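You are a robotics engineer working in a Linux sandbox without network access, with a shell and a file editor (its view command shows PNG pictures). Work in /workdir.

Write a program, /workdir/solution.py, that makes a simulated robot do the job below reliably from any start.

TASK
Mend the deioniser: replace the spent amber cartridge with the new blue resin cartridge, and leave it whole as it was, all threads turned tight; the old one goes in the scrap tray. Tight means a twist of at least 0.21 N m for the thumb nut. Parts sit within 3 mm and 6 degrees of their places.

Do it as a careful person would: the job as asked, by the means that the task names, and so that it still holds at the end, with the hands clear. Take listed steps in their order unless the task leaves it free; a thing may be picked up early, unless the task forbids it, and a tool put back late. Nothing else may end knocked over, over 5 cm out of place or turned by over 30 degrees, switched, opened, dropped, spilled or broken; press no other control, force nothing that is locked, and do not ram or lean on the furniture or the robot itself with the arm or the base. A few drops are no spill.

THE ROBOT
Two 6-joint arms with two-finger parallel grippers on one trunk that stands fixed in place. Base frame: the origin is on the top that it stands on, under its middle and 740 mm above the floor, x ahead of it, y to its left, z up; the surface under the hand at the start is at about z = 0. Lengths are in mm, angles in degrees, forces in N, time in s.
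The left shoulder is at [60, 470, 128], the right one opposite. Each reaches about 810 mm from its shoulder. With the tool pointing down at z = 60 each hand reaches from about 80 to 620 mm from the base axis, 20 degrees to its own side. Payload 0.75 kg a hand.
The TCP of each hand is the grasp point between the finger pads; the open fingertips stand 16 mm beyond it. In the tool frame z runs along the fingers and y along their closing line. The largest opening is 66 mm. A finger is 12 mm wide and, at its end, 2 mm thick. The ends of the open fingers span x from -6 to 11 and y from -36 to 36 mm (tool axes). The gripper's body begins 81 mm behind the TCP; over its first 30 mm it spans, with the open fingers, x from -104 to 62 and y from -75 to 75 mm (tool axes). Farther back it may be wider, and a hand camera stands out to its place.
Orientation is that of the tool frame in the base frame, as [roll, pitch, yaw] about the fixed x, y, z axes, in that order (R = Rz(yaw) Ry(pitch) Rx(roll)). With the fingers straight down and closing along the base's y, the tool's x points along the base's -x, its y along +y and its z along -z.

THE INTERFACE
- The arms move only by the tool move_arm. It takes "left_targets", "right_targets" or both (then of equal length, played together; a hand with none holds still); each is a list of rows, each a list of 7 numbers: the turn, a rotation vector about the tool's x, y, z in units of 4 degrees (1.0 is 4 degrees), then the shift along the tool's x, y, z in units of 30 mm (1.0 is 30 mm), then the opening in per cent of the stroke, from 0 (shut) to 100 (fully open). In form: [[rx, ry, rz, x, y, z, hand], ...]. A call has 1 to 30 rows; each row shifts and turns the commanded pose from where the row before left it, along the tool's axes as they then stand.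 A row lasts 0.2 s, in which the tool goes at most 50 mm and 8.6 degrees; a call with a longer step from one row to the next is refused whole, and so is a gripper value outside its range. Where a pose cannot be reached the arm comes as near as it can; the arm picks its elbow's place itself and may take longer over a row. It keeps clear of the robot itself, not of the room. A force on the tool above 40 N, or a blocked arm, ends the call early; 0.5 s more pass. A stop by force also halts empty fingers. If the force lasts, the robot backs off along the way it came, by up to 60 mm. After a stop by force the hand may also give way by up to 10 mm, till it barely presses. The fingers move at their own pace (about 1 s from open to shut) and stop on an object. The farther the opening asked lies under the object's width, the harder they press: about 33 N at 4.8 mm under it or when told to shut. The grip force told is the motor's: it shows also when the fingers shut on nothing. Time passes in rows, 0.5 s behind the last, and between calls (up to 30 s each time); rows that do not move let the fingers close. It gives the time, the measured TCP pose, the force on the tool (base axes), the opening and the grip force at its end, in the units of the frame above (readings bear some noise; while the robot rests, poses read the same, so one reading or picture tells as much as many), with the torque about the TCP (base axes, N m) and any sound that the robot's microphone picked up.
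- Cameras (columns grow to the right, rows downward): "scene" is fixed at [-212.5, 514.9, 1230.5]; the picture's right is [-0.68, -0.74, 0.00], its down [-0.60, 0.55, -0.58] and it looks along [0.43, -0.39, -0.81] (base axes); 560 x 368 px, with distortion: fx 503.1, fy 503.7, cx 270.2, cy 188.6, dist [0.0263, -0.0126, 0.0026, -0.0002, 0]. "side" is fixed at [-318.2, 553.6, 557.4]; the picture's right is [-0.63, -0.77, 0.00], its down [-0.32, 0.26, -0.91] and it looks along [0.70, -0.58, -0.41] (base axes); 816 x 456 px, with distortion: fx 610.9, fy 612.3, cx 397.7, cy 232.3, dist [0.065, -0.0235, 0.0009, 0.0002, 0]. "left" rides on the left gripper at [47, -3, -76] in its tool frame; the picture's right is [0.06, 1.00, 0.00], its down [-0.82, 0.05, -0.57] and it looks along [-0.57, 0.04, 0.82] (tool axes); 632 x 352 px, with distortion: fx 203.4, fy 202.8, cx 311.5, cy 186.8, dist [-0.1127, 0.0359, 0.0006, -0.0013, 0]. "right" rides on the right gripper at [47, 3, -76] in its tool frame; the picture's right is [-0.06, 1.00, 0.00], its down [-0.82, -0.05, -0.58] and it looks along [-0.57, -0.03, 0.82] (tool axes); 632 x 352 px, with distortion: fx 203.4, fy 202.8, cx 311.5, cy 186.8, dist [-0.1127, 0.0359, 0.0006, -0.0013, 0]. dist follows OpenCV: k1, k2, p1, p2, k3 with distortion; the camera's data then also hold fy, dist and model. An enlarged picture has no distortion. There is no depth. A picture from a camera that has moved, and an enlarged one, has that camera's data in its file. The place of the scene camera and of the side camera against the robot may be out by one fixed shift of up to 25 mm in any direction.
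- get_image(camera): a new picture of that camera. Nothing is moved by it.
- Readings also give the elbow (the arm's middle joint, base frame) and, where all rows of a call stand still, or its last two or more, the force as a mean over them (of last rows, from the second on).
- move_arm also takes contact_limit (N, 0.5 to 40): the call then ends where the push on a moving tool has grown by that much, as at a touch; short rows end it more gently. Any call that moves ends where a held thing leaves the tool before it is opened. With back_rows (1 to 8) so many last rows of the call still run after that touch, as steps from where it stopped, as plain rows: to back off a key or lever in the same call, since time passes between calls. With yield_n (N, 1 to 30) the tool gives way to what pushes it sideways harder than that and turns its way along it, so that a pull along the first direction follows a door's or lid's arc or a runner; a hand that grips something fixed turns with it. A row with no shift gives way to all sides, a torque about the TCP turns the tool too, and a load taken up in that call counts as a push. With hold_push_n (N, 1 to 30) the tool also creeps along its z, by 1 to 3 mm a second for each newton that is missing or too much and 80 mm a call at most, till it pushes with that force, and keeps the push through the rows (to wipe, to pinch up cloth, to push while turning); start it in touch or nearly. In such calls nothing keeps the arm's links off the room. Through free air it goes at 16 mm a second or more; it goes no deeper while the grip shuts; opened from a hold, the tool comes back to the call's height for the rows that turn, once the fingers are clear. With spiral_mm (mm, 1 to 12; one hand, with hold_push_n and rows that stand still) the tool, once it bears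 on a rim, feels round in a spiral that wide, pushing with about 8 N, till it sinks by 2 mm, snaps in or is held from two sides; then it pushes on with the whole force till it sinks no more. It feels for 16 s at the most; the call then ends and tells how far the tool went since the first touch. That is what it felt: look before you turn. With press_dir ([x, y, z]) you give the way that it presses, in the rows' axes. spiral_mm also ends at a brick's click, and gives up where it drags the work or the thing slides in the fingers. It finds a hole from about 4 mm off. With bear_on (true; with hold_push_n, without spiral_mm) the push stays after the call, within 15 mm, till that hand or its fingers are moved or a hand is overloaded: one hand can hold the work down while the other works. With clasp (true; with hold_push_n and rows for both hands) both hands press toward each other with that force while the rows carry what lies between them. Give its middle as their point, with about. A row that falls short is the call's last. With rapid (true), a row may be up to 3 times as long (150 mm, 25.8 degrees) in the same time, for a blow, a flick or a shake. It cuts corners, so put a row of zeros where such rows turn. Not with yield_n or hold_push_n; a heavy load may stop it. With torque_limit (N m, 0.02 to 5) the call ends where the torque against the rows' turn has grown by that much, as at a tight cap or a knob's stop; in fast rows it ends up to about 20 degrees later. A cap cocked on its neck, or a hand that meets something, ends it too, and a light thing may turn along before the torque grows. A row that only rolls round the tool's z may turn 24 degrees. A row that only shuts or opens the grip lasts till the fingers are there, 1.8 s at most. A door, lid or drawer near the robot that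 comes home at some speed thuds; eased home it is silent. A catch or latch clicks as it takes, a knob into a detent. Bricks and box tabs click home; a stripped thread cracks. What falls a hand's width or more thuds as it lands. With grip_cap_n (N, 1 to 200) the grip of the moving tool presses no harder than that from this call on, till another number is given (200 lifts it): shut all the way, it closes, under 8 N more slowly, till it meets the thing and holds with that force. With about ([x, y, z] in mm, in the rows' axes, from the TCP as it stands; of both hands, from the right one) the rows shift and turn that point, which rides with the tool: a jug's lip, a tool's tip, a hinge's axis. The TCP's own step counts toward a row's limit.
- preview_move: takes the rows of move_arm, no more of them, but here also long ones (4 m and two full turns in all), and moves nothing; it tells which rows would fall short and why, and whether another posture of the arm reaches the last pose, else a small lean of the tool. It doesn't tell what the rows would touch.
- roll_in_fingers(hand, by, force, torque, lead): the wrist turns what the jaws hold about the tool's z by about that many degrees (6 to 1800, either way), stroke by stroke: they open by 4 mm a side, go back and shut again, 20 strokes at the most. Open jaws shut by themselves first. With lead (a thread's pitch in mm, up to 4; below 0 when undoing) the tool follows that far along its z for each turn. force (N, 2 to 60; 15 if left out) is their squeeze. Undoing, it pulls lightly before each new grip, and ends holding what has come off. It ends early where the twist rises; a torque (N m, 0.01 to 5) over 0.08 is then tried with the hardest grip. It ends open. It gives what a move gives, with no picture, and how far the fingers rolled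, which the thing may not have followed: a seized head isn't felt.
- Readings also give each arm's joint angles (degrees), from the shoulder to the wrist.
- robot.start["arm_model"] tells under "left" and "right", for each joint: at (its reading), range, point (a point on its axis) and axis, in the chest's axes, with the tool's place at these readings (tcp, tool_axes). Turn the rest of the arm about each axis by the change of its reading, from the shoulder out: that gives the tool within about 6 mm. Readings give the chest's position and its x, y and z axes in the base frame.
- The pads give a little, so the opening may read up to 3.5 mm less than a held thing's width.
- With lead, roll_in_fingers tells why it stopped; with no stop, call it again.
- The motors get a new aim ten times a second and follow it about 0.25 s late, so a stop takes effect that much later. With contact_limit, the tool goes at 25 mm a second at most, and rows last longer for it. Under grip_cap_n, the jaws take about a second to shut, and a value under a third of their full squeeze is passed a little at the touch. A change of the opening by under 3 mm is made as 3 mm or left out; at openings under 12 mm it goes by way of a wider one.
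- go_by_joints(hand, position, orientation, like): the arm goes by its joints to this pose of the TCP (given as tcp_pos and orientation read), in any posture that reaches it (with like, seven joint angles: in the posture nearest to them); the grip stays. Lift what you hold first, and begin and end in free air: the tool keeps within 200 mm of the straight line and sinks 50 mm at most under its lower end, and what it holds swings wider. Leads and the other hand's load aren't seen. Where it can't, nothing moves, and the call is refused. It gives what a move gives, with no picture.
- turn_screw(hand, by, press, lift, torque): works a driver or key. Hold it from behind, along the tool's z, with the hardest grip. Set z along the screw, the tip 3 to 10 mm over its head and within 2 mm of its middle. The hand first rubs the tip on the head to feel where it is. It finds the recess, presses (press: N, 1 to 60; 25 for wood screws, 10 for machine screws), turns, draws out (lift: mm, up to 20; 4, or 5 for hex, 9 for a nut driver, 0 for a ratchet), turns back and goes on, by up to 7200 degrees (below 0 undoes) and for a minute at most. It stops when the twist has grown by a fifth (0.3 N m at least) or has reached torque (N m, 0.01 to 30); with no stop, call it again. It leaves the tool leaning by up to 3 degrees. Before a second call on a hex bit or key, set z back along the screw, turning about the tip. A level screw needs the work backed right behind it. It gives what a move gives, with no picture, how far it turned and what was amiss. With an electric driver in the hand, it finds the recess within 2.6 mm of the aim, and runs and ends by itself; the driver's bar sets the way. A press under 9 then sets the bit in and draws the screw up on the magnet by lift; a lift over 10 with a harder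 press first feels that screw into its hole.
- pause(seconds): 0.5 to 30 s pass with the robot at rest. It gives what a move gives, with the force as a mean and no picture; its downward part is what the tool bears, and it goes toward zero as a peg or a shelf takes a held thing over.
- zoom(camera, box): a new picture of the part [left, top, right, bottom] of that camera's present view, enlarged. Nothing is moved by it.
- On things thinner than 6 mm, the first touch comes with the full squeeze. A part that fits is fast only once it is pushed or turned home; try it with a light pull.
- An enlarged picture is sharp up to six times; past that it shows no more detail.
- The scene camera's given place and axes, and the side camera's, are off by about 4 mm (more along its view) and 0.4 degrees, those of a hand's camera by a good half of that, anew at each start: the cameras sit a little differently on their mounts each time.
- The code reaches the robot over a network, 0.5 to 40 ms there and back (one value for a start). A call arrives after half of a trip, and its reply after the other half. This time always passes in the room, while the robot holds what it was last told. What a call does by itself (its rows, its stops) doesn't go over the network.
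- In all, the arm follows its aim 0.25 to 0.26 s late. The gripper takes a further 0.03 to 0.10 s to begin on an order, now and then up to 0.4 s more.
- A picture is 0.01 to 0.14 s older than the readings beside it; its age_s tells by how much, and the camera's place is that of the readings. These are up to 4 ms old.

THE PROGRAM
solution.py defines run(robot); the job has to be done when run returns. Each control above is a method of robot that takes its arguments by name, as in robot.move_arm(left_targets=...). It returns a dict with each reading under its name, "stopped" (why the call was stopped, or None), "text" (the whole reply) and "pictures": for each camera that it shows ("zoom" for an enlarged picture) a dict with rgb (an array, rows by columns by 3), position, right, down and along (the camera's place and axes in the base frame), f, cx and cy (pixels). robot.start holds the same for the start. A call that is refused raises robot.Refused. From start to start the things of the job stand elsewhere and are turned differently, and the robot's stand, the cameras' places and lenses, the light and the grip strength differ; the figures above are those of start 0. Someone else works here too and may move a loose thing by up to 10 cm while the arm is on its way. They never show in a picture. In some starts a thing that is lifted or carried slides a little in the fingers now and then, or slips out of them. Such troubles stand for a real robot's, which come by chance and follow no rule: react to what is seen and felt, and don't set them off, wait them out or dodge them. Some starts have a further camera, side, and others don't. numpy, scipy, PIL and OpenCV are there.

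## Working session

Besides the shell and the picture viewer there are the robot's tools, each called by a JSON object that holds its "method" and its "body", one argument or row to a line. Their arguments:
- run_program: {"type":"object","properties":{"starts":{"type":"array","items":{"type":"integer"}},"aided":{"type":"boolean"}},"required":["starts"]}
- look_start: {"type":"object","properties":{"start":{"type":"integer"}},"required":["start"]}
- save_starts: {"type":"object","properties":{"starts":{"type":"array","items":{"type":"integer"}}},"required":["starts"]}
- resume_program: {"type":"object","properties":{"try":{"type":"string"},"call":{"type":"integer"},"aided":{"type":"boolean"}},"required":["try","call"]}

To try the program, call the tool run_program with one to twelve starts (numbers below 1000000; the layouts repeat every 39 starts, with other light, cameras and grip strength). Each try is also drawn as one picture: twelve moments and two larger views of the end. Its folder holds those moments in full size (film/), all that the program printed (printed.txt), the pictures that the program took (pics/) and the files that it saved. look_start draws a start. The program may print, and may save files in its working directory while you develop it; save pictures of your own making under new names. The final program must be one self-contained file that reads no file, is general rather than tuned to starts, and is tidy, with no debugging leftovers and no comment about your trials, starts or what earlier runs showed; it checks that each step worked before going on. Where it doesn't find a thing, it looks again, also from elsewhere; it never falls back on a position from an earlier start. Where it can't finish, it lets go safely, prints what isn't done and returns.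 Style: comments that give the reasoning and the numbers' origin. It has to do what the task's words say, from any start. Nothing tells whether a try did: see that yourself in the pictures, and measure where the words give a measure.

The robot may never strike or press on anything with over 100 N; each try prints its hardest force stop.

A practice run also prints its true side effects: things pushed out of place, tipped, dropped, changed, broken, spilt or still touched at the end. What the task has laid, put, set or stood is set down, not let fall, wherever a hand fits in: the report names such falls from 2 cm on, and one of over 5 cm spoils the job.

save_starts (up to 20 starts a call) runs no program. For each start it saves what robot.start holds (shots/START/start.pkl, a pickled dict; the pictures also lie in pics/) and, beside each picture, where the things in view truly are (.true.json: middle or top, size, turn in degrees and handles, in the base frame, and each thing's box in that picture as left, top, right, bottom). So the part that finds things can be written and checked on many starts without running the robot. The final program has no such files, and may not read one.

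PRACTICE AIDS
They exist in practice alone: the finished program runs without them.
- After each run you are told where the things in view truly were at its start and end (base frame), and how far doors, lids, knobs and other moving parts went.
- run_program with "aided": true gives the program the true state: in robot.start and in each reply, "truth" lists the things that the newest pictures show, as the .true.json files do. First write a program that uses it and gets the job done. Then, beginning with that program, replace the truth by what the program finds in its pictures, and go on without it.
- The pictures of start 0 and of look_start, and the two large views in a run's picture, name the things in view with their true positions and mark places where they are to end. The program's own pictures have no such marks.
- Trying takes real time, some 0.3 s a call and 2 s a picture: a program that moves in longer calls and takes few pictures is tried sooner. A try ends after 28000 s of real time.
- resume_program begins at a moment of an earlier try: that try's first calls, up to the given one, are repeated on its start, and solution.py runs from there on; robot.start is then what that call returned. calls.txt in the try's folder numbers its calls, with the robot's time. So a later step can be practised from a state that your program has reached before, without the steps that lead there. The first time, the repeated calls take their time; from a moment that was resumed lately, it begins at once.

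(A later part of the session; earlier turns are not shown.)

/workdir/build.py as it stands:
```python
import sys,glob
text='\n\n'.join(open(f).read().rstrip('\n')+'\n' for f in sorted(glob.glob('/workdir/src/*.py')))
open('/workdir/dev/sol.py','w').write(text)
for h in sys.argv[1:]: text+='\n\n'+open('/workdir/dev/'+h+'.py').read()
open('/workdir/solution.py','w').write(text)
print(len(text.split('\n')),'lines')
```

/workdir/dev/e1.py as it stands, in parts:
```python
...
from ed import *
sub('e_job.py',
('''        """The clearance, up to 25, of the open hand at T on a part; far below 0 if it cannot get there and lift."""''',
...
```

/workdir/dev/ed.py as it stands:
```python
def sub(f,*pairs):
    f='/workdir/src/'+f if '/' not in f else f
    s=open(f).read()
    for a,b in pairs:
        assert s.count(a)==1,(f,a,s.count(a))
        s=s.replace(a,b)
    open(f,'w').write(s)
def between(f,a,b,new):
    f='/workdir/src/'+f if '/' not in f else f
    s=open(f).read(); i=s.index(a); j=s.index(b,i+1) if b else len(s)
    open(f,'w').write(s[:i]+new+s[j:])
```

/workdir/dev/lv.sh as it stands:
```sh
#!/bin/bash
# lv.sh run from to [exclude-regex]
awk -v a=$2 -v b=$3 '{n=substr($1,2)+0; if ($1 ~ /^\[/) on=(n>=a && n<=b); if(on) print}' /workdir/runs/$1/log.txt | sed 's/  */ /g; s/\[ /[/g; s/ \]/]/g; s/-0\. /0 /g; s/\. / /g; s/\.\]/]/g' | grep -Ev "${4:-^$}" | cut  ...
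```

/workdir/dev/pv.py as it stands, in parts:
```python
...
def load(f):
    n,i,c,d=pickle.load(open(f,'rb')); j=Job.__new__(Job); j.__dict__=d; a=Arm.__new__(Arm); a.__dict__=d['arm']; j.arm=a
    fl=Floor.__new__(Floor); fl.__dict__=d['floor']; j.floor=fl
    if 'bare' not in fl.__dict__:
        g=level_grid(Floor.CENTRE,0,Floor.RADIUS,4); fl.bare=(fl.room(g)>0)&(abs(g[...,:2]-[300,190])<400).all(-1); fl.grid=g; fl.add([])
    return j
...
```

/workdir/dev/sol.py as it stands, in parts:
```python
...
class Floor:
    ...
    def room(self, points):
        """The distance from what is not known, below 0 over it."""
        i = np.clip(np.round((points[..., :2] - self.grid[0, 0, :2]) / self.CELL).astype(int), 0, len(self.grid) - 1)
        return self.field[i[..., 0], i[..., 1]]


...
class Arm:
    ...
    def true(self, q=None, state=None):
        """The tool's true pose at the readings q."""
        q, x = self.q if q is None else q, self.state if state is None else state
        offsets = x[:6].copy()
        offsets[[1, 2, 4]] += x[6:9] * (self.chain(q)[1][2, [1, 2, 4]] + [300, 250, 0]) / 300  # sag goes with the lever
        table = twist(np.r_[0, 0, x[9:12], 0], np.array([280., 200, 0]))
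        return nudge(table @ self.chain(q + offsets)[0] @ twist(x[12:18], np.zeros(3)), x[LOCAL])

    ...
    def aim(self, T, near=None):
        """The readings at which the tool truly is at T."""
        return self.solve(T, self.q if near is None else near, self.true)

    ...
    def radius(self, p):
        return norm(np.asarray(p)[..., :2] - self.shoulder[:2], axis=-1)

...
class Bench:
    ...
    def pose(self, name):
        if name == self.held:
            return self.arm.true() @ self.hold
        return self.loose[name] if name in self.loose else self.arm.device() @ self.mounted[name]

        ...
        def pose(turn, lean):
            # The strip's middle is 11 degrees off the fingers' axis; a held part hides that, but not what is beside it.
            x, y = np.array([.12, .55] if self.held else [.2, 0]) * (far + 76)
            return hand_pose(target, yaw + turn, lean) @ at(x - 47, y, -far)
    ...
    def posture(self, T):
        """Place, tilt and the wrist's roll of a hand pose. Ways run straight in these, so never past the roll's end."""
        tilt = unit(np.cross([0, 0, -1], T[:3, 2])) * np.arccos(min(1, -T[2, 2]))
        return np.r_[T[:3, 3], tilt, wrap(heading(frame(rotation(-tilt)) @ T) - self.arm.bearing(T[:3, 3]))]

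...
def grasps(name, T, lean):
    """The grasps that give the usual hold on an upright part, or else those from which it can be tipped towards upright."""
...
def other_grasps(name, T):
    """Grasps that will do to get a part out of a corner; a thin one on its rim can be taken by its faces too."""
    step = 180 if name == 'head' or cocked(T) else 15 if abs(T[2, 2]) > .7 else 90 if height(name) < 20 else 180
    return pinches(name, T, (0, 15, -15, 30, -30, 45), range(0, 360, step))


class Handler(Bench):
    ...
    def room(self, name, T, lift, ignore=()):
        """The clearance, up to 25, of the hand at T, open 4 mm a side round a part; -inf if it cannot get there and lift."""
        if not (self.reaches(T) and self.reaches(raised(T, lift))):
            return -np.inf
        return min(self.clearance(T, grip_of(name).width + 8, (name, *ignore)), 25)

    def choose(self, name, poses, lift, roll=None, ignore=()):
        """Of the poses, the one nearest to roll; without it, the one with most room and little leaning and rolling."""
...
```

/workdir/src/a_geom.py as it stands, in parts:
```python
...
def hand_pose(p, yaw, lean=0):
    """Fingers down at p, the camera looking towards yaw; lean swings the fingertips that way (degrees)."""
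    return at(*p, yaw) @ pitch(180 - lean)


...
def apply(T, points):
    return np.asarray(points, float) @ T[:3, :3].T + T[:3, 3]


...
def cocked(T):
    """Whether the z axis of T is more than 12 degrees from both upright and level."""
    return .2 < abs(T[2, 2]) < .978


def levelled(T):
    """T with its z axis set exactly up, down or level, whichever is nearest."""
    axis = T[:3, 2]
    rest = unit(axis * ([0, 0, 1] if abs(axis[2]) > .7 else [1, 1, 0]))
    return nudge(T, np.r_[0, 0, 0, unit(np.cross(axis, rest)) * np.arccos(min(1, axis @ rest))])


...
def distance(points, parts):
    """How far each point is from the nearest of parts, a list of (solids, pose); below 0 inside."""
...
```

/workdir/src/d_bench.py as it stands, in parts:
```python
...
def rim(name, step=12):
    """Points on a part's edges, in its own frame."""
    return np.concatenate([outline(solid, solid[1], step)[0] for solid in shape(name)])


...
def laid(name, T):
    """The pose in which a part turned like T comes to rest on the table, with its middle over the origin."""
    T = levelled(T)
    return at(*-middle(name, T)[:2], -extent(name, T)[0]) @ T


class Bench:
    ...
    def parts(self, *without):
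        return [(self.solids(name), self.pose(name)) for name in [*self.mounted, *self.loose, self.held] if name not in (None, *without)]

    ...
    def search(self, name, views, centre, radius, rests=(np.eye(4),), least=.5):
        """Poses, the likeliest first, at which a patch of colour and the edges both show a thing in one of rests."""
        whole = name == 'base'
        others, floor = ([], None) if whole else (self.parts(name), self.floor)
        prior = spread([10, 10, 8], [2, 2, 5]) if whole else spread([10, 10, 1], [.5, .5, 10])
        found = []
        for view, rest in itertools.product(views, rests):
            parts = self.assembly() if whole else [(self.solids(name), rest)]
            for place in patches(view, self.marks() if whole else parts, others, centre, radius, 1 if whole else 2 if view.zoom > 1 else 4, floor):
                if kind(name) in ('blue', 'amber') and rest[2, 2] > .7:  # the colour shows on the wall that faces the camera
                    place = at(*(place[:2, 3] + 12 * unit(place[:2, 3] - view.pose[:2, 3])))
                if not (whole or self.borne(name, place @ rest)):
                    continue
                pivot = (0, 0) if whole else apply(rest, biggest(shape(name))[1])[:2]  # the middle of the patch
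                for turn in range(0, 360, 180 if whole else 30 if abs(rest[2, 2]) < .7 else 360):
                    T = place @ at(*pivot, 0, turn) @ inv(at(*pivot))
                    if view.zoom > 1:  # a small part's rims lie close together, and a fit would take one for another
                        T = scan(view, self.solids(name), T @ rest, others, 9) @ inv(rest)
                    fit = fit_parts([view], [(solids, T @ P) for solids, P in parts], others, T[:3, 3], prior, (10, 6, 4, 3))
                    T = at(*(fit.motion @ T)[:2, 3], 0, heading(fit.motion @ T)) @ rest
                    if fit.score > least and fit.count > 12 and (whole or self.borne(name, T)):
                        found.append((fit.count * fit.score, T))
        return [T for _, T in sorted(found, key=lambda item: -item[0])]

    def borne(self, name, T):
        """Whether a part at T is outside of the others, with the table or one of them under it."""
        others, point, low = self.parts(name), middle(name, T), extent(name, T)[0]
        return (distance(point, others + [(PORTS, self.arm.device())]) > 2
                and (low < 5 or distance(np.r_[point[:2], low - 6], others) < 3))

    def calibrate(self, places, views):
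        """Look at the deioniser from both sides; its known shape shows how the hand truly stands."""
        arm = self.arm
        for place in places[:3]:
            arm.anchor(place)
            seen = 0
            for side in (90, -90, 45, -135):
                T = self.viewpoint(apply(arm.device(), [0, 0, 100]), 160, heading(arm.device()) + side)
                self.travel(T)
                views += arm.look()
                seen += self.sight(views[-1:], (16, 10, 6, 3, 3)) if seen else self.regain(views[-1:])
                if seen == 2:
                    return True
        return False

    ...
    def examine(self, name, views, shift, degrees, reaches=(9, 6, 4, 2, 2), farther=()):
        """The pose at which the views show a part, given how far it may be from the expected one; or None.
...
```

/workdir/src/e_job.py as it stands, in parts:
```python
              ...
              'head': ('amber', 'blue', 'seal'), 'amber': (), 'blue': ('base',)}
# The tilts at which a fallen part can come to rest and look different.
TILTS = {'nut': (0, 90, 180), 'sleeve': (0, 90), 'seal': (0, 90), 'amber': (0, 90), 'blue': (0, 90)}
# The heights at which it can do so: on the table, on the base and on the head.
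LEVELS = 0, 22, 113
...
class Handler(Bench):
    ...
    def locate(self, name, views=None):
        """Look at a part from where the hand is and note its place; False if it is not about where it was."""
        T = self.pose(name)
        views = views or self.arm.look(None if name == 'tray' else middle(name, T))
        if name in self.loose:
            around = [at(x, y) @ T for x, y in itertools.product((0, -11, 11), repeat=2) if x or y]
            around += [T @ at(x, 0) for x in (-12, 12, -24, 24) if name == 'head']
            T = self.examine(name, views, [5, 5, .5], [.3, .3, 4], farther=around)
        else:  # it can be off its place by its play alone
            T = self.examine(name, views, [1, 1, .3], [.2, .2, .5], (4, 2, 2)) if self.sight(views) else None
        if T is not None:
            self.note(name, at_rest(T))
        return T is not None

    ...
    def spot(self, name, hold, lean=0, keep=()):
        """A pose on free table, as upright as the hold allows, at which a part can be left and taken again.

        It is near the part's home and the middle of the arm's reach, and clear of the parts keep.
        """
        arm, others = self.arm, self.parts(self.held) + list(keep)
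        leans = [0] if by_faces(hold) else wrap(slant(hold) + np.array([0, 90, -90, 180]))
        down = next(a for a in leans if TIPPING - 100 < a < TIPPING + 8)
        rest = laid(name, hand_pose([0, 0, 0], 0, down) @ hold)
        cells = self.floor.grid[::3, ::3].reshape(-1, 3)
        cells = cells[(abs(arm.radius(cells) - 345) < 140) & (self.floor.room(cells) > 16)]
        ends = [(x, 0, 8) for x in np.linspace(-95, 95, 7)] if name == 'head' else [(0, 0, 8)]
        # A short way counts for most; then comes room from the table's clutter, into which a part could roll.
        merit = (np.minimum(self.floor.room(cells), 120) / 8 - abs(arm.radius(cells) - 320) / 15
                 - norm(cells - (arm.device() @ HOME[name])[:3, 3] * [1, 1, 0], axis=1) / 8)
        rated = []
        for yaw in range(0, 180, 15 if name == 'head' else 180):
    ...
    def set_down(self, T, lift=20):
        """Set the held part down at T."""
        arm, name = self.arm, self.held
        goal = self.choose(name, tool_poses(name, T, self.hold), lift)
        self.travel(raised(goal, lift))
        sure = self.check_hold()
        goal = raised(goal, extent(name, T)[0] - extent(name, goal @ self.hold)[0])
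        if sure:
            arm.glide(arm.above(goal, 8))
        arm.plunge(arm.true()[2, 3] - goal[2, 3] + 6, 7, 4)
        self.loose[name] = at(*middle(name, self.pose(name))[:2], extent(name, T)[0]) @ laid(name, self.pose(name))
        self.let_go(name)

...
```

```bash
cd /workdir && ls runs/089_start118/*.pkl | xargs -n1 basename | tr '\n' ' '; grep '!!' runs/089_start118/log.txt | cut -c1-330 | sed -n '1p;5,9p'; cat > dev/t20.py <<'E'
import sys; sys.path.insert(0,'/workdir/dev')
from pv import *
np.set_printoptions(precision=1)
for f in sys.argv[1:]:
    j=load('/workdir/runs/'+f); name='sleeve 1'; T=j.pose(name); arm=j.arm
    print(f,'part',T[:3,3],T[:3,2],'r',arm.radius(T[:3,3]),'hand',j.posture(arm.true())*[1,1,1,57,57,57,1],np.degrees(arm.q),'shoulder',arm.shoulder)
    poses=grasps(name,T,0); print([round(j.room(name,P,20)) if j.room(name,P,20)>-99 else None for P in poses])
    if max(j.room(name,P,20) for P in poses)<6: poses+=other_grasps(name,T)
    G=j.choose(name,poses,20); print('grasp',j.posture(G)*[1,1,1,57,57,57,1],j.room(name,G,20),'wrist r',arm.radius(apply(G,[0,0,-201])),np.degrees(arm.aim(G)))
E
python dev/t20.py 089_start118/step108.pkl 089_start118/step109.pkl 089_start118/step110.pkl; python - <<'E'
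import pickle,numpy as np
s=pickle.load(open('/workdir/shots/0/start.pkl','rb')); m=s['arm_model']['left']
for k,v in m.items(): print(k,np.round(v,1).tolist() if k!='x' else v)
E
```

```text
step101.pkl step102.pkl step103.pkl step104.pkl step105.pkl step106.pkl step107.pkl step108.pkl [498] !! None ["left hand out of reach, approached as far as the arm can: row 10 (row 10: the arm would meet the robot's body; short by 7.0 mm and 4.0 degrees)"]
[592] !! None ["left hand out of reach, approached as far as the arm can: row 10 (row 10: the arm would meet the robot's body; short by 12.0 mm and 7.0 degrees)"]
[641] !! None ["left hand out of reach, approached as far as the arm can: row 14 (row 14: the arm would meet the robot's body; short by 6.0 mm and 5.0 degrees)"]
[786] !! None ["left hand out of reach, approached as far as the arm can: row 3 (row 3: the arm would meet the robot's body; short by 31.0 mm and 1.0 degrees)"]
[801] !! None ["left hand out of reach, approached as far as the arm can: row 5 (row 5: the arm would meet the robot's body; short by 4.0 mm and 0.0 degrees)"]
[806] !! None ["left hand out of reach, approached as far as the arm can: row 3 (row 3: the arm would meet the robot's body; short by 20.0 mm and 0.0 degrees)"]
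089_start118/step108.pkl part [137.6 382.    0. ] [0. 0. 1.] r 117.21150972051717 hand [156.8 371.2  91.9  14.6  25.7   0.   15.7] [ 38.8 -13.2 137.6   4.2  86.    4.2] shoulder [ 60.  469.9 128.1]
[None, None, None, None, None, None, None, None, None, None, None, None, None, None, None, None, None, None, None, None, None, None, None, None]
grasp [145.5 377.4  18.5  14.9  25.8   0.   17.2] 25 wrist r 223.94968060053748 [ 39.5  -2.6 145.9   4.8  67.4   3. ]
at [36.2, -10.1, 0.0, 83.4, 0.0, 107.7, 36.0]
range [[-175.0, 175.0], [-104.0, 70.0], [0.0, 0.0], [2.0, 178.0], [-175.0, 175.0], [-105.0, 126.0], [-175.0, 175.0]]
point [[60.0, 470.0, -48.0], [60.0, 470.0, 0.0], [60.0, 470.0, 0.0], [64.9, 466.4, 305.8], [219.4, 353.2, 363.1], [296.7, 296.5, 391.8], [295.1, 297.7, 287.1]]
axis [[0.0, 0.0, -1.0], [0.6, 0.8, 0.0], [0.0, 0.0, 0.0], [0.6, 0.8, 0.0], [-0.8, 0.6, -0.3], [0.6, 0.8, 0.0], [0.0, -0.0, 1.0]]Traceback (most recent call last):
  File "/workdir/dev/t20.py", line 5, in <module>
    j=load('/workdir/runs/'+f); name='sleeve 1'; T=j.pose(name); arm=j.arm
  File "/workdir/dev/pv.py", line 5, in load
    n,i,c,d=pickle.load(open(f,'rb')); j=Job.__new__(Job); j.__dict__=d; a=Arm.__new__(Arm); a.__dict__=d['arm']; j.arm=a
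                        ~~~~^^^^^^^^
FileNotFoundError: [Errno 2] No such file or directory: '/workdir/runs/089_start118/step109.pkl'
Traceback (most recent call last):
  File "<stdin>", line 3, in <module>
numpy._core._exceptions._UFuncOutputCastingError: Cannot cast ufunc 'multiply' output from dtype('float64') to dtype('bool') with casting rule 'same_kind'
```

```bash
cd /workdir && cat > dev/cfg.json <<'E'
{"draw":0,"resume":"083_start118/step13.pkl","last":15,"fumble":[["nut 1",2,1,0],["nut 1",-3,2,0],["nut 1",0,5,2],["nut 2",1,0,0],["nut 2",-8,0,8],["nut 2",0,-3,0]]}
E
python build.py h
```

```text
2025 lines
```

{"method": "resume_program", "body": {
  "try": "083_start118",
  "call": 484,
  "aided": true
}}

```text
start 118: the program ran to its end; ended at 826 s after 168 calls; force stops 0; side effects: none; picture: runs/090_start118/film.png
truly, at the start (base frame, mm): deioniser base middle [280.0, 141.0, 67.0], turned -47.0 degrees; carbon cartridge middle [240.0, 183.0, 64.0], turned -47.0 degrees; blue resin cartridge middle [217.0, 317.0, 42.0], turned 41.0 degrees; fine filter cartridge middle [320.0, 99.0, 64.0], turned -47.0 degrees; deioniser head middle [280.0, 141.0, 105.0], turned -47.0 degrees; pressure sleeve middle [212.0, 214.0, 118.0], turned -47.0 degrees; pressure sleeve middle [349.0, 69.0, 118.0], turned -47.0 degrees; thumb nut middle [212.0, 214.0, 131.0], turned -47.0 degrees; thumb nut middle [349.0, 69.0, 131.0], turned -47.0 degrees; spent amber cartridge middle [280.0, 141.0, 64.0], turned -47.0 degrees; spent tray top [215.0, -99.0, 4.0], turned -101.0 degrees; sonde body middle [340.0, -480.0, 38.0], turned -90.0 degrees; battery middle [248.0, -355.0, 30.0], turned -90.0 degrees; sealing ring middle [215.0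, -480.0, 16.0], turned -90.0 degrees; leaflet middle [550.0, 187.0, 133.0], turned -85.0 degrees; battery middle [202.0, -355.0, 30.0], turned -90.0 degrees
truly, at the end (base frame, mm): deioniser base middle [280.0, 141.0, 67.0], turned -47.0 degrees; carbon cartridge middle [240.0, 183.0, 64.0], turned -47.0 degrees; blue resin cartridge middle [280.0, 141.0, 64.0], turned 9.0 degrees; fine filter cartridge middle [320.0, 99.0, 64.0], turned -47.0 degrees; deioniser head middle [280.0, 141.0, 105.0], turned -47.0 degrees; pressure sleeve middle [212.0, 214.0, 118.0], turned -62.0 degrees; pressure sleeve middle [349.0, 69.0, 118.0], turned 179.0 degrees; thumb nut middle [31.0, 53.0, 15.0], turned -141.0 degrees; thumb nut middle [391.0, 215.0, 8.0], turned -107.0 degrees; spent amber cartridge middle [180.0, -81.0, 46.0], turned -71.0 degrees; spent tray top [215.0, -99.0, 4.0], turned -101.0 degrees; scrap tray middle [215.0, -99.0, 12.0], turned -101.0 degrees; sonde body middle [340.0, -480.0, 38.0], turned -90.0 degrees; battery middle [248.0, -355.0, 30.0], turned -90.0 degrees; sealing ring middle [215.0, -480.0, 16.0], turned -90.0 degrees; battery middle [202.0, -355.0, 30.0], turned -90.0 degrees
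Trying to screw on the nut 1: dropped on purpose.
Trying to screw on the nut 1: dropped on purpose.
Trying to screw on the nut 1: dropped on purpose.
Trying to screw on the nut 1: a place is out of reach.
Trying to screw on the nut 1: a place is out of reach.
Trying to screw on the nut 1: a place is out of reach.
Trying to screw on the nut 1: a place is out of reach.
Trying to screw on the nut 1: a place is out of reach.
FAILED screw on the nut 1
real 134 s cpu 42
```

```bash
cd /workdir && dev/lv.sh 090_start118 0 2000 "TRUTH deioniser \[280 141 67\] y-47 t0\| carbon" | grep -E "XX|FUMB|TRUTH|SOUGHT|catches|seated|STEP" | cut -c1-150
```

```text
[484] == STEP 13 run_down nut 1
[505] FUMBLED nut 1 2 1 0
[506] TRUTH deioniser [280 141 67] y-47 t0| thumb nut [211 214 139] y-134 t0| thumb nut [391 215 8] y-107 t0|
[506] XX g run_down fit_over settle_ <run_path>.Trouble: dropped on purpose
[507] XXX dropped on purpose
[518] FUMBLED nut 1 -3 2 0
[519] TRUTH deioniser [280 141 67] y-47 t0| thumb nut [177 429 8] y-42 t0| thumb nut [391 215 8] y-107 t0|
[519] XX g run_down fit_over settle_ <run_path>.Trouble: dropped on purpose
[520] XXX dropped on purpose
[545] SOUGHT nut 1 [178.6 428.3 0] False
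[589] FUMBLED nut 1 0 5 2
[590] TRUTH deioniser [280 141 67] y-47 t0| thumb nut [31 53 15] y-141 t90| thumb nut [391 215 8] y-107 t0|
[590] XX g run_down fit_over settle_ <run_path>.Trouble: dropped on purpose
[591] XXX dropped on purpose
[609] SOUGHT nut 1 [35.6 45.4 14.9] False
[614] XX g run_down pick lift approach glide follow_ follow g send <run_path>.Trouble: a place is out of reach
[615] XXX a place is out of reach
[624] XX g run_down pick lift approach glide follow_ follow g send <run_path>.Trouble: a place is out of reach
[625] XXX a place is out of reach
[633] XX g run_down pick lift approach glide follow_ follow g send <run_path>.Trouble: a place is out of reach
[634] XXX a place is out of reach
[642] XX g run_down pick lift approach glide follow_ follow g send <run_path>.Trouble: a place is out of reach
[643] XXX a place is out of reach
[651] XX g run_down pick lift approach glide follow_ follow g send <run_path>.Trouble: a place is out of reach
[652] XXX a place is out of reach
```

```bash
cd /workdir && dev/lv.sh 090_start118 603 635 "TRUTH" | cut -c1-200; grep '!!' runs/090_start118/log.txt | cut -c1-300; ls runs/090_start118/pics/*.png | xargs -n1 basename | tail -20 | tr '\n' ' '; ls runs/090_start118/*.pkl
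```

```text
[603] sight [0.1 0.2 -0.1 0 0 -0.1] sc 0.69/425 L0.53 True first 0.69/425 moved [0.1 -0.1 -0]
[603] ex nut 1 [0.1 -0.4 -0.7 -0.1 0 0] sc 0.32/64 L0.25 of 2 first 0.32 total None
[604] travel [180.4 266.4 222] roll 0 r 236 err [-1 -0.5 0.7 0.1 -0.1 0.2]
[606] search nut 1 [(array([35.8, 45.2]), 127), (array([23.1, 62.5]), -54)]
[607] travel [31.5 60 113.4] roll 0 r 410 err [-0.1 -1.6 2.3 -0.6 0.3 0.1]
[609] search nut 1 [(array([35.6, 45.4]), 130), (array([35.4, 45.1]), 128)]
[609] SOUGHT nut 1 [35.6 45.4 14.9] False
[610] travel [46.9 68.6 70.6] roll -48 r 401 err [-2.9 1.5 -1.1 0.2 0.9 -0.1]
[613] ex nut 1 [-1.6 -0.8 0.1 0 0 -1.1] sc 0.96/124 L0.87 
[614] !! None ["left hand out of reach, approached as far as the arm can: row 3 (row 3: the arm would meet the robot's body; short by 4.0 mm and 1.0 degrees)"]
[614] XX g run_down pick lift approach glide follow_ follow g send <run_path>.Trouble: a place is out of reach
[615] XXX a place is out of reach
[620] travel [44.2 66.3 72.1] roll 130 r 403 err [-0.8 2.9 0.5 0.8 0.1 -0.2]
[623] ex nut 1 [1.1 1.4 0 0 0 -0.1] sc 0.90/114 L0.83 
[624] !! None ["left hand out of reach, approached as far as the arm can: row 2 (row 2: the arm would meet the robot's body; short by 10.0 mm and 2.0 degrees)"]
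[624] XX g run_down pick lift approach glide follow_ follow g send <run_path>.Trouble: a place is out of reach
[625] XXX a place is out of reach
[629] travel [45.3 67.7 72.1] roll 130 r 402 err [2 0.6 0.2 0.1 -0.2 0.5]
[632] ex nut 1 [0 0 0 0 0 0.1] sc 0.91/115 L0.81 
[633] !! None ["left hand out of reach, approached as far as the arm can: row 3 (row 3: the arm would meet the robot's body; short by 8.0 mm and 1.0 degrees)"]
[633] XX g run_down pick lift approach glide follow_ follow g send <run_path>.Trouble: a place is out of reach
[634] XXX a place is out of reach
[517] !! None ['heard: thud']
[614] !! None ["left hand out of reach, approached as far as the arm can: row 3 (row 3: the arm would meet the robot's body; short by 4.0 mm and 1.0 degrees)"]
[624] !! None ["left hand out of reach, approached as far as the arm can: row 2 (row 2: the arm would meet the robot's body; short by 10.0 mm and 2.0 degrees)"]
[633] !! None ["left hand out of reach, approached as far as the arm can: row 3 (row 3: the arm would meet the robot's body; short by 8.0 mm and 1.0 degrees)"]
[642] !! None ["left hand out of reach, approached as far as the arm can: row 3 (row 3: the arm would meet the robot's body; short by 8.0 mm and 1.0 degrees)"]
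[651] !! None ["left hand out of reach, approached as far as the arm can: row 3 (row 3: the arm would meet the robot's body; short by 8.0 mm and 1.0 degrees)"]
655_zoom.png 657_left.png 658_zoom.png 660_left.png 661_zoom.png 665_left.png 666_zoom.png 668_scene.png 675_left.png 676_zoom.png 678_scene.png 684_left.png 685_zoom.png 687_scene.png 693_left.png 694_zoom.png 696_scene.png 702_left.png 703_zoom.png 705_scene.png runs/090_start118/step101.pkl
runs/090_start118/step102.pkl
runs/090_start118/step103.pkl
runs/090_start118/step104.pkl
runs/090_start118/step105.pkl
runs/090_start118/step106.pkl
runs/090_start118/step107.pkl
runs/090_start118/step108.pkl
```

View /workdir/runs/090_start118/film.png

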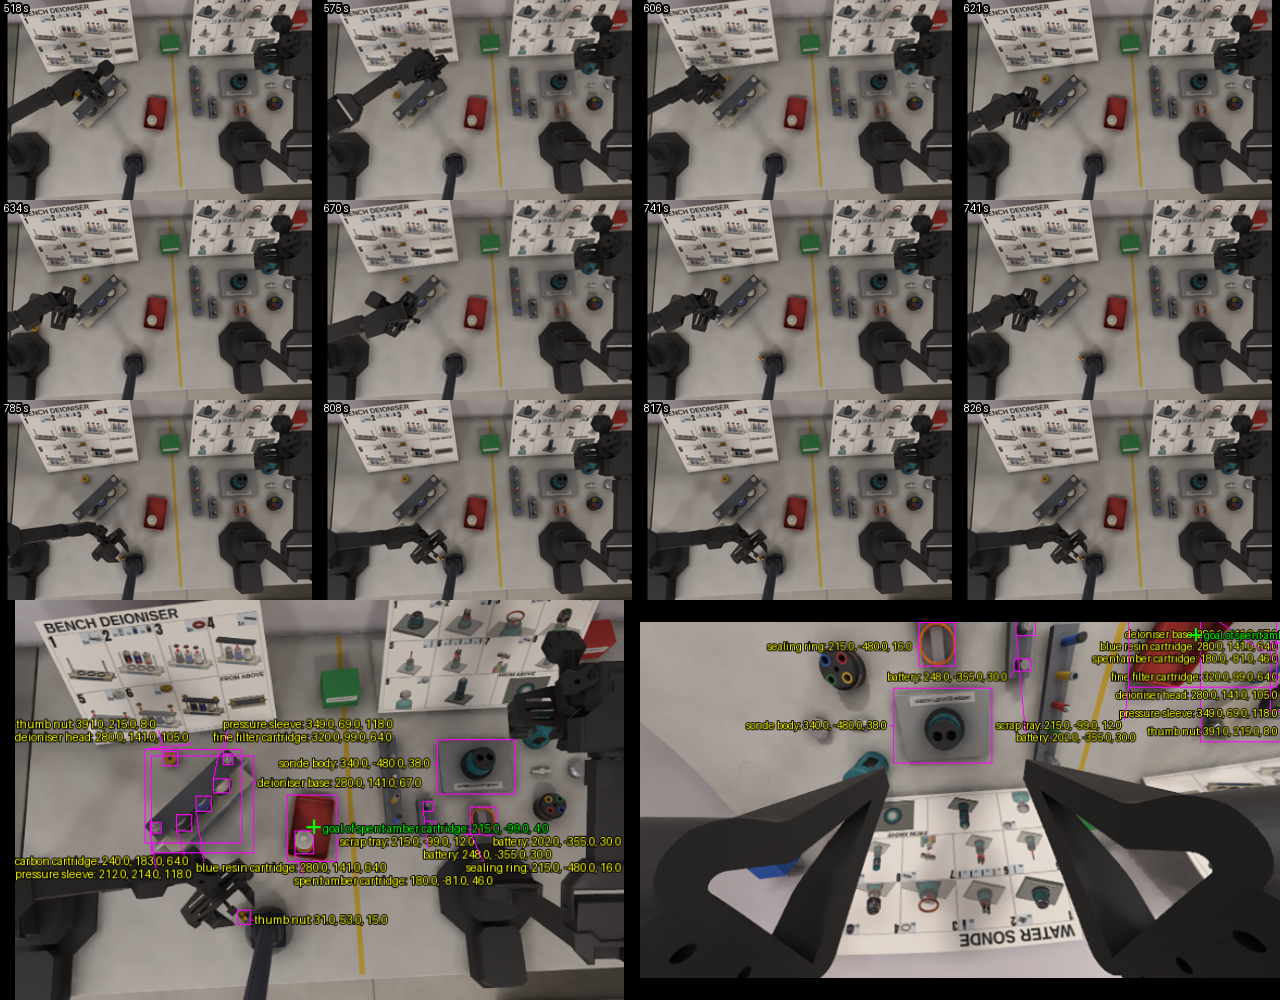

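```bash
cd /workdir && cat > dev/cfg.json <<'E'
{"draw":0,"resume":"083_start118/step08.pkl","last":11,"fumble":[["blue",2,1,0],["blue",-4,3,2],["head",0,0,0],["head",2,1,0],["head",-1,3,0],["head",0,-6,3]]}
E
python build.py h
```

```text
2025 lines
```

{"method": "resume_program", "body": {
  "try": "083_start118",
  "call": 341,
  "aided": true
}}

```text
start 118: the program ran to its end; ended at 991 s after 287 calls; force stops 0; side effects: none; picture: runs/091_start118/film.png
truly, at the start (base frame, mm): deioniser base middle [280.0, 141.0, 67.0], turned -47.0 degrees; carbon cartridge middle [240.0, 183.0, 64.0], turned -47.0 degrees; blue resin cartridge middle [217.0, 317.0, 42.0], turned 41.0 degrees; fine filter cartridge middle [320.0, 99.0, 64.0], turned -47.0 degrees; deioniser head middle [280.0, 141.0, 105.0], turned -47.0 degrees; pressure sleeve middle [212.0, 214.0, 118.0], turned -47.0 degrees; pressure sleeve middle [349.0, 69.0, 118.0], turned -47.0 degrees; thumb nut middle [212.0, 214.0, 131.0], turned -47.0 degrees; thumb nut middle [349.0, 69.0, 131.0], turned -47.0 degrees; spent amber cartridge middle [280.0, 141.0, 64.0], turned -47.0 degrees; spent tray top [215.0, -99.0, 4.0], turned -101.0 degrees; sonde body middle [340.0, -480.0, 38.0], turned -90.0 degrees; battery middle [248.0, -355.0, 30.0], turned -90.0 degrees; sealing ring middle [215.0, -480.0, 16.0], turned -90.0 degrees; leaflet middle [550.0, 187.0, 133.0], turned -85.0 degrees; battery middle [202.0, -355.0, 30.0], turned -90.0 degrees
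truly, at the end (base frame, mm): deioniser base middle [280.0, 141.0, 67.0], turned -47.0 degrees; carbon cartridge middle [240.0, 184.0, 64.0], turned -48.0 degrees; cartridge seal middle [240.0, 183.0, 95.0], turned -48.0 degrees; blue resin cartridge middle [212.0, 125.0, 35.0], turned 152.0 degrees; cartridge seal middle [180.0, 110.0, 20.0], turned -72.0 degrees; fine filter cartridge middle [320.0, 99.0, 64.0], turned -47.0 degrees; cartridge seal middle [320.0, 99.0, 95.0], turned -47.0 degrees; deioniser head middle [132.0, 147.0, 8.0], turned -60.0 degrees; pressure sleeve middle [307.0, 325.0, 5.0], turned -29.0 degrees; pressure sleeve middle [378.0, 290.0, 5.0], turned -164.0 degrees; thumb nut middle [319.0, 253.0, 8.0], turned -166.0 degrees; thumb nut middle [391.0, 215.0, 8.0], turned -107.0 degrees; spent amber cartridge middle [180.0, -81.0, 46.0], turned -71.0 degrees; spent tray top [215.0, -99.0, 4.0], turned -101.0 degrees; sonde body middle [340.0, -480.0, 38.0], turned -90.0 degrees; battery middle [248.0, -355.0, 30.0], turned -90.0 degrees
Trying to put in the blue cartridge: dropped on purpose.
Trying to put in the blue cartridge: dropped on purpose.
Trying to put in the blue cartridge: the blue was not found again.
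Trying to put in the blue cartridge: the blue was not found again.
Trying to put in the blue cartridge: the blue was not found again.
Trying to put in the blue cartridge: the blue was not found again.
Trying to put in the blue cartridge: the blue was not found again.
FAILED put in the blue cartridge
real 348 s cpu 151
```

```bash
cd /workdir && dev/lv.sh 091_start118 0 2000 "TRUTH deioniser \[280 141 67\] y-47 t0\| carbon" | grep -E "XX|FUMB|TRUTH|SOUGHT|catches|seated|STEP|!!|MOVED" | cut -c1-150
```

```text
[341] == STEP 8 put_on blue
[362] FUMBLED blue 2 1 0
[363] TRUTH deioniser [280 141 67] y-47 t0| blue resi [280 142 64] y0 t0|
[363] XX g put_on fit_over settle_ <run_path>.Trouble: dropped on purpose
[364] XXX dropped on purpose
[374] FUMBLED blue -4 3 2
[375] TRUTH deioniser [280 141 67] y-47 t0| blue resi [212 125 35] y152 t112|
[375] XX g put_on fit_over settle_ <run_path>.Trouble: dropped on purpose
[376] XXX dropped on purpose
[432] XXX the blue was not found again
[481] XXX the blue was not found again
[530] XXX the blue was not found again
[579] XXX the blue was not found again
[628] XXX the blue was not found again
```

```bash
cd /workdir && grep -n "laid(\|rests(\|at_rest\|cocked" src/*.py && python - <<'E'
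import sys; sys.path.insert(0,'dev')
from ed import *
sub('d_bench.py',('''    """The pose in which a part turned like T comes to rest on the table, with its middle over the origin."""
    T = levelled(T)
''','''    """The pose in which a part turned like T touches the table, with its middle over the origin."""
'''),
('''                    if fit.score > least and fit.count > 12 and (whole or self.borne(name, T)):
''','''                    if fit.score > least and fit.count > 12 and (whole or self.borne(name, T) and self.propped(name, T)):
'''),
('''    def calibrate(self, places, views):
''','''    def propped(self, name, T):
        """Whether a part, if it is cocked at T, has something to lean on."""
        return not cocked(T) or distance(apply(T, rim(name, 4)), self.parts(name)).min() < 8

    def calibrate(self, places, views):
'''))
sub('e_job.py',('''# The tilts at which a fallen part can come to rest and look different.
TILTS = {'nut': (0, 90, 180), 'sleeve': (0, 90), 'seal': (0, 90), 'amber': (0, 90), 'blue': (0, 90)}
''','''# The tilts at which a fallen part can come to rest and look different; a cartridge also with one end up on the base.
TILTS = {'nut': (0, 90, 180), 'sleeve': (0, 90), 'seal': (0, 90), 'amber': (0, 68, 90, 112), 'blue': (0, 68, 90, 112)}
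'''),
('''            T = self.examine(name, views, [5, 5, .5], [.3, .3, 4], farther=around)
''','''            rise, tilt = (2, 4) if cocked(T) else (.5, .3)
            T = self.examine(name, views, [5, 5, rise], [tilt, tilt, 4], farther=around)
'''),
('''rest = laid(name, hand_pose([0, 0, 0], 0, down) @ hold)''','''rest = laid(name, levelled(hand_pose([0, 0, 0], 0, down) @ hold))'''),
(''' @ laid(name, self.pose(name))''',''' @ laid(name, levelled(self.pose(name)))'''))
E
cat > dev/cfg.json <<'E'
{"draw":0,"resume":"083_start118/step08.pkl","last":10,"fumble":[["blue",-4,3,2],["blue",6,0,3],["blue",-12,0,10]]}
E
python build.py h
```

```text
src/a_geom.py:84:def cocked(T):
src/d_bench.py:41:def laid(name, T):
src/e_job.py:24:def at_rest(T):
src/e_job.py:25:    """A part that is not cocked against another is taken to stand or lie exactly."""
src/e_job.py:26:    return T if cocked(T) else levelled(T)
src/e_job.py:29:def rests(name, levels=(0,)):
src/e_job.py:30:    return [raised(laid(name, pitch(tilt)), level) for tilt in TILTS.get(kind(name), [0]) for level in levels]
src/e_job.py:60:    yaw = heading(T) if abs(T[2, 2]) > .7 and not cocked(T) else np.degrees(np.arctan2(-T[1, 2], -T[0, 2]))
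src/e_job.py:70:    if cocked(T):  # by its level diameter
src/e_job.py:79:    step = 180 if name == 'head' or cocked(T) else 15 if abs(T[2, 2]) > .7 else 90 if height(name) < 20 else 180
src/e_job.py:134:            self.note(name, at_rest(T))
src/e_job.py:201:            return self.search(name, views, eye[:2], eye[2], rests(name))[:1]
src/e_job.py:206:                    found = self.search(name, arm.look(point, False), point[:2], 20 + height(name) / 2, rests(name, [level]), .6)
src/e_job.py:225:        found = self.search(name, views, place[:2], shift + 15, rests(name, [extent(name, T)[0]]), .5 if long else .6)
src/e_job.py:259:            grasp = at_rest(self.pose(name)) @ inv(at_rest(before)) @ grasp
src/e_job.py:343:        rest = laid(name, hand_pose([0, 0, 0], 0, down) @ hold)
src/e_job.py:382:        self.loose[name] = at(*middle(name, self.pose(name))[:2], extent(name, T)[0]) @ laid(name, self.pose(name))
src/f_job.py:115:        if T is not None and cocked(T):
src/f_job.py:128:            raise Trouble('the seal is cocked on the spigot')
src/f_job.py:327:        if lost and name == 'seal' and self.astray(name, T) < 25 and (self.sealed() or cocked(self.pose(name))):
2029 lines
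```

{"method": "resume_program", "body": {
  "try": "083_start118",
  "call": 341,
  "aided": true
}}

```text
start 118: the program ran to its end; ended at 1159 s after 262 calls; force stops 0; side effects: none; picture: runs/092_start118/film.png
truly, at the start (base frame, mm): deioniser base middle [280.0, 141.0, 67.0], turned -47.0 degrees; carbon cartridge middle [240.0, 183.0, 64.0], turned -47.0 degrees; blue resin cartridge middle [217.0, 317.0, 42.0], turned 41.0 degrees; fine filter cartridge middle [320.0, 99.0, 64.0], turned -47.0 degrees; deioniser head middle [280.0, 141.0, 105.0], turned -47.0 degrees; pressure sleeve middle [212.0, 214.0, 118.0], turned -47.0 degrees; pressure sleeve middle [349.0, 69.0, 118.0], turned -47.0 degrees; thumb nut middle [212.0, 214.0, 131.0], turned -47.0 degrees; thumb nut middle [349.0, 69.0, 131.0], turned -47.0 degrees; spent amber cartridge middle [280.0, 141.0, 64.0], turned -47.0 degrees; spent tray top [215.0, -99.0, 4.0], turned -101.0 degrees; sonde body middle [340.0, -480.0, 38.0], turned -90.0 degrees; battery middle [248.0, -355.0, 30.0], turned -90.0 degrees; sealing ring middle [215.0, -480.0, 16.0], turned -90.0 degrees; leaflet middle [550.0, 187.0, 133.0], turned -85.0 degrees; battery middle [202.0, -355.0, 30.0], turned -90.0 degrees
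truly, at the end (base frame, mm): deioniser base middle [280.0, 141.0, 67.0], turned -47.0 degrees; carbon cartridge middle [240.0, 184.0, 64.0], turned -48.0 degrees; cartridge seal middle [240.0, 183.0, 95.0], turned -48.0 degrees; blue resin cartridge middle [213.0, 125.0, 33.0], turned 165.0 degrees; cartridge seal middle [184.0, 115.0, 14.0], turned -88.0 degrees; fine filter cartridge middle [320.0, 99.0, 64.0], turned -47.0 degrees; cartridge seal middle [320.0, 99.0, 95.0], turned -47.0 degrees; deioniser head middle [132.0, 147.0, 8.0], turned -60.0 degrees; pressure sleeve middle [307.0, 325.0, 5.0], turned -29.0 degrees; pressure sleeve middle [378.0, 290.0, 5.0], turned -164.0 degrees; thumb nut middle [319.0, 253.0, 8.0], turned -166.0 degrees; thumb nut middle [391.0, 215.0, 8.0], turned -107.0 degrees; spent amber cartridge middle [180.0, -81.0, 46.0], turned -71.0 degrees; spent tray top [215.0, -99.0, 4.0], turned -101.0 degrees; sonde body middle [340.0, -480.0, 38.0], turned -90.0 degrees; battery middle [248.0, -355.0, 30.0], turned -90.0 degrees
Trying to put in the blue cartridge: dropped on purpose.
Trying to put in the blue cartridge: the blue was not found again.
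Trying to put in the blue cartridge: the blue was not found again.
Trying to put in the blue cartridge: the blue was not found again.
Trying to put in the blue cartridge: the blue was not found again.
Trying to put in the blue cartridge: the blue was not found again.
FAILED put in the blue cartridge
real 576 s cpu 347
```

```bash
cd /workdir && dev/lv.sh 092_start118 0 2000 "TRUTH deioniser \[280 141 67\] y-47 t0\| carbon" | grep -E "XX|FUMB|TRUTH|SOUGHT|catches|seated|STEP|!!|MOVED|search|hold|ex blue" | cut -c1-150 | head -90
```

```text
[341] == STEP 8 put_on blue
[345] ex blue [-0.1 -0.1 0 0 -0.2 -0] sc 0.83/446 L0.80 
[353] ex blue [0.4 0.6 0 0 -0.4 -0] sc 0.87/338 L0.85 
[355] ex blue [0 -0.3 0.5 0.1 -0.1 0] sc 0.88/342 L0.86 
[355] hold blue [5.2 0.8 61.4] [-0.4 -0.7] True
[358] ex blue [-0.2 -0.3 -1.7 0.1 0.1 -0] sc 0.87/438 L0.82 
[358] hold blue [5.4 0.5 63.1] [-0.6 -0.8] True
[362] FUMBLED blue -4 3 2
[363] TRUTH deioniser [280 141 67] y-47 t0| blue resi [213 125 33] y165 t122|
[363] XX g put_on fit_over settle_ <run_path>.Trouble: dropped on purpose
[364] XXX dropped on purpose
[373] ex blue [0 -0.3 -0.4 -0.2 -0.3 0] sc 0.06/34 L0.05 of 2 first 0.06 total None
[379] search blue []
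[382] search blue []
[386] search blue []
[389] search blue [(array([185.7, 119.3]), 6), (array([250.4, 126.8]), -173)]
[392] search blue []
[395] search blue []
[398] search blue [(array([246.1, 135.3]), -160), (array([246.3, 134.4]), -164)]
[401] search blue []
[406] search blue []
[409] search blue []
[412] search blue [(array([250.6, 133.3]), -165), (array([250.3, 133.3]), -165)]
[414] XXX the blue was not found again
[420] search blue []
[423] search blue []
[427] search blue []
[430] search blue [(array([185.3, 118.7]), 6), (array([250.2, 125.5]), -174)]
[433] search blue []
[436] search blue []
[439] search blue [(array([246 , 135.4]), -160), (array([246.2, 134.4]), -163)]
[442] search blue []
[445] search blue []
[448] search blue [(array([358.4, 609.2]), 90)]
[452] search blue []
[456] search blue []
[459] search blue [(array([250 , 134.2]), -163), (array([249.9, 133.3]), -165)]
[461] XXX the blue was not found again
[467] search blue []
[470] search blue []
[474] search blue []
[477] search blue []
[478] search blue [(array([315.3, 645.6]), 1)]
[481] search blue []
[484] search blue []
[485] search blue []
[488] search blue [(array([245.7, 135.2]), -160), (array([246 , 134.2]), -164)]
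[491] search blue []
[494] search blue []
[497] search blue []
[500] search blue [(array([358.5, 609]), 90)]
[503] search blue []
[506] search blue [(array([250.3, 133.1]), -165), (array([250.2, 134]), -163)]
[508] XXX the blue was not found again
[514] search blue []
[517] search blue []
[521] search blue []
[524] search blue [(array([185 , 119.2]), 4), (array([250.2, 123.8]), -176)]
[527] search blue []
[530] search blue []
[531] search blue []
[534] search blue [(array([246.1, 135.9]), -160), (array([246.4, 134.7]), -164)]
[537] search blue []
[540] search blue []
[543] search blue [(array([358.5, 608.9]), 90)]
[547] search blue []
[551] search blue []
[554] search blue [(array([249.9, 133.1]), -165), (array([250.3, 134.1]), -163)]
[556] XXX the blue was not found again
[562] search blue []
[565] search blue []
[569] search blue []
[572] search blue [(array([184.8, 118.6]), 4), (array([189.3, 110.5]), 28)]
[575] search blue []
[578] search blue []
[579] search blue []
[582] search blue [(array([246 , 135.7]), -160), (array([246.3, 134.5]), -164)]
[585] search blue []
[588] search blue []
[591] search blue [(array([358.6, 609.1]), 90)]
[594] search blue []
[598] search blue []
[601] search blue [(array([250.6, 134.1]), -163), (array([250.6, 133.1]), -165)]
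[603] XXX the blue was not found again
```

```bash
cd /workdir && grep -n "def search" -A 26 src/d_bench.py; dev/lv.sh 092_start118 376 414 "TRUTH" | cut -c1-120; ls runs/092_start118/pics/*.png | xargs -n1 basename | awk -F_ '$1>415 && $1<470' | tr '\n' ' '; ls runs/092_start118/*.pkl
```

```text
104:    def search(self, name, views, centre, radius, rests=(np.eye(4),), least=.5):
105-        """Poses, the likeliest first, at which a patch of colour and the edges both show a thing in one of rests."""
106-        whole = name == 'base'
107-        others, floor = ([], None) if whole else (self.parts(name), self.floor)
108-        prior = spread([10, 10, 8], [2, 2, 5]) if whole else spread([10, 10, 1], [.5, .5, 10])
109-        found = []
110-        for view, rest in itertools.product(views, rests):
111-            parts = self.assembly() if whole else [(self.solids(name), rest)]
112-            for place in patches(view, self.marks() if whole else parts, others, centre, radius, 1 if whole else 2 if view.zoom > 1 else 4, floor):
113-                if kind(name) in ('blue', 'amber') and rest[2, 2] > .7:  # the colour shows on the wall that faces the camera
114-                    place = at(*(place[:2, 3] + 12 * unit(place[:2, 3] - view.pose[:2, 3])))
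115-                if not (whole or self.borne(name, place @ rest)):
116-                    continue
117-                pivot = (0, 0) if whole else apply(rest, biggest(shape(name))[1])[:2]  # the middle of the patch
118-                for turn in range(0, 360, 180 if whole else 30 if abs(rest[2, 2]) < .7 else 360):
119-                    T = place @ at(*pivot, 0, turn) @ inv(at(*pivot))
120-                    if view.zoom > 1:  # a small part's rims lie close together, and a fit would take one for another
121-                        T = scan(view, self.solids(name), T @ rest, others, 9) @ inv(rest)
122-                    fit = fit_parts([view], [(solids, T @ P) for solids, P in parts], others, T[:3, 3], prior, (10, 6, 4, 3))
123-                    T = at(*(fit.motion @ T)[:2, 3], 0, heading(fit.motion @ T)) @ rest
124-                    if fit.score > least and fit.count > 12 and (whole or self.borne(name, T) and self.propped(name, T)):
125-                        found.append((fit.count * fit.score, T))
126-        return [T for _, T in sorted(found, key=lambda item: -item[0])]
127-
128-    def borne(self, name, T):
129-        """Whether a part at T is outside of the others, with the table or one of them under it."""
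130-        others, point, low = self.parts(name), middle(name, T), extent(name, T)[0]
[376] sight [0 0.4 0.5 0 0 0.1] sc 0.55/909 L0.50 False first 0.55/909 moved [0 0 0]
[377] travel [246.4 191.5 222] roll 0 r 335 err [1 0 1 0 0.2 0.5]
[379] search blue []
[380] travel [253.5 84.8 222] roll 127 r 430 err [-0.8 0.7 0.9 -0.2 0 -0.1]
[382] search blue []
[384] travel [342.3 144.3 222] roll -127 r 430 err [0.1 0.5 -1.9 0.3 -0.2 -0.2]
[386] search blue []
[387] travel [230 340 300] roll 22 r 213 err [-0.1 1.2 2.2 0 -0.3 0.2]
[389] search blue [(array([185.7, 119.3]), 6), (array([250.4, 126.8]), -173)]
[390] travel [214.6 143.5 164] roll 0 r 361 err [0.6 -0.6 -0.8 0 0.2 0.1]
[392] search blue []
[393] travel [230 340 300] roll 22 r 213 err [1.2 -0.7 1.2 -0.1 0.1 -0.1]
[395] search blue []
[396] travel [250 120 300] roll 71 r 398 err [-1.7 -1.3 0.5 -0.2 0.1 0.2]
[398] search blue [(array([246.1, 135.3]), -160), (array([246.3, 134.4]), -164)]
[399] travel [250 120 300] roll 71 r 398 err [-2 1 -1.8 0 0.4 -0.1]
[401] search blue []
[402] travel [420 440 300] roll 34 r 361 err [0.8 1.2 -1.6 1 0.2 -0.4]
[404] travel [240 560 300] roll -116 r 201 err [-0.7 -0.4 3.4 0.7 0.2 -0.6]
[406] search blue []
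[407] travel [180 140 300] roll -49 r 351 err [-0.8 0.1 -0.3 0 0.9 -0.1]
[409] search blue []
[410] travel [0 140 300] roll 100 r 335 err [-3.4 1.7 1.9 -0.2 1.1 -0]
[412] search blue [(array([250.6, 133.3]), -165), (array([250.3, 133.3]), -165)]
[413] travel [300 200 300] roll 28 r 361 err [-2.7 -2.7 -5.4 0.5 0.7 -0.9]
[414] XXX the blue was not found again
417_left.png 418_zoom.png 421_left.png 422_zoom.png 424_left.png 425_zoom.png 427_left.png 428_zoom.png 432_left.png 433_zoom.png 435_left.png 436_zoom.png 438_left.png 439_zoom.png 441_left.png 442_zoom.png 445_left.png 446_zoom.png 448_left.png 449_zoom.png 451_left.png 453_left.png 454_zoom.png 456_left.png 457_zoom.png 460_left.png 461_zoom.png 463_left.png 468_left.png 469_zoom.png runs/092_start118/step101.pkl
```

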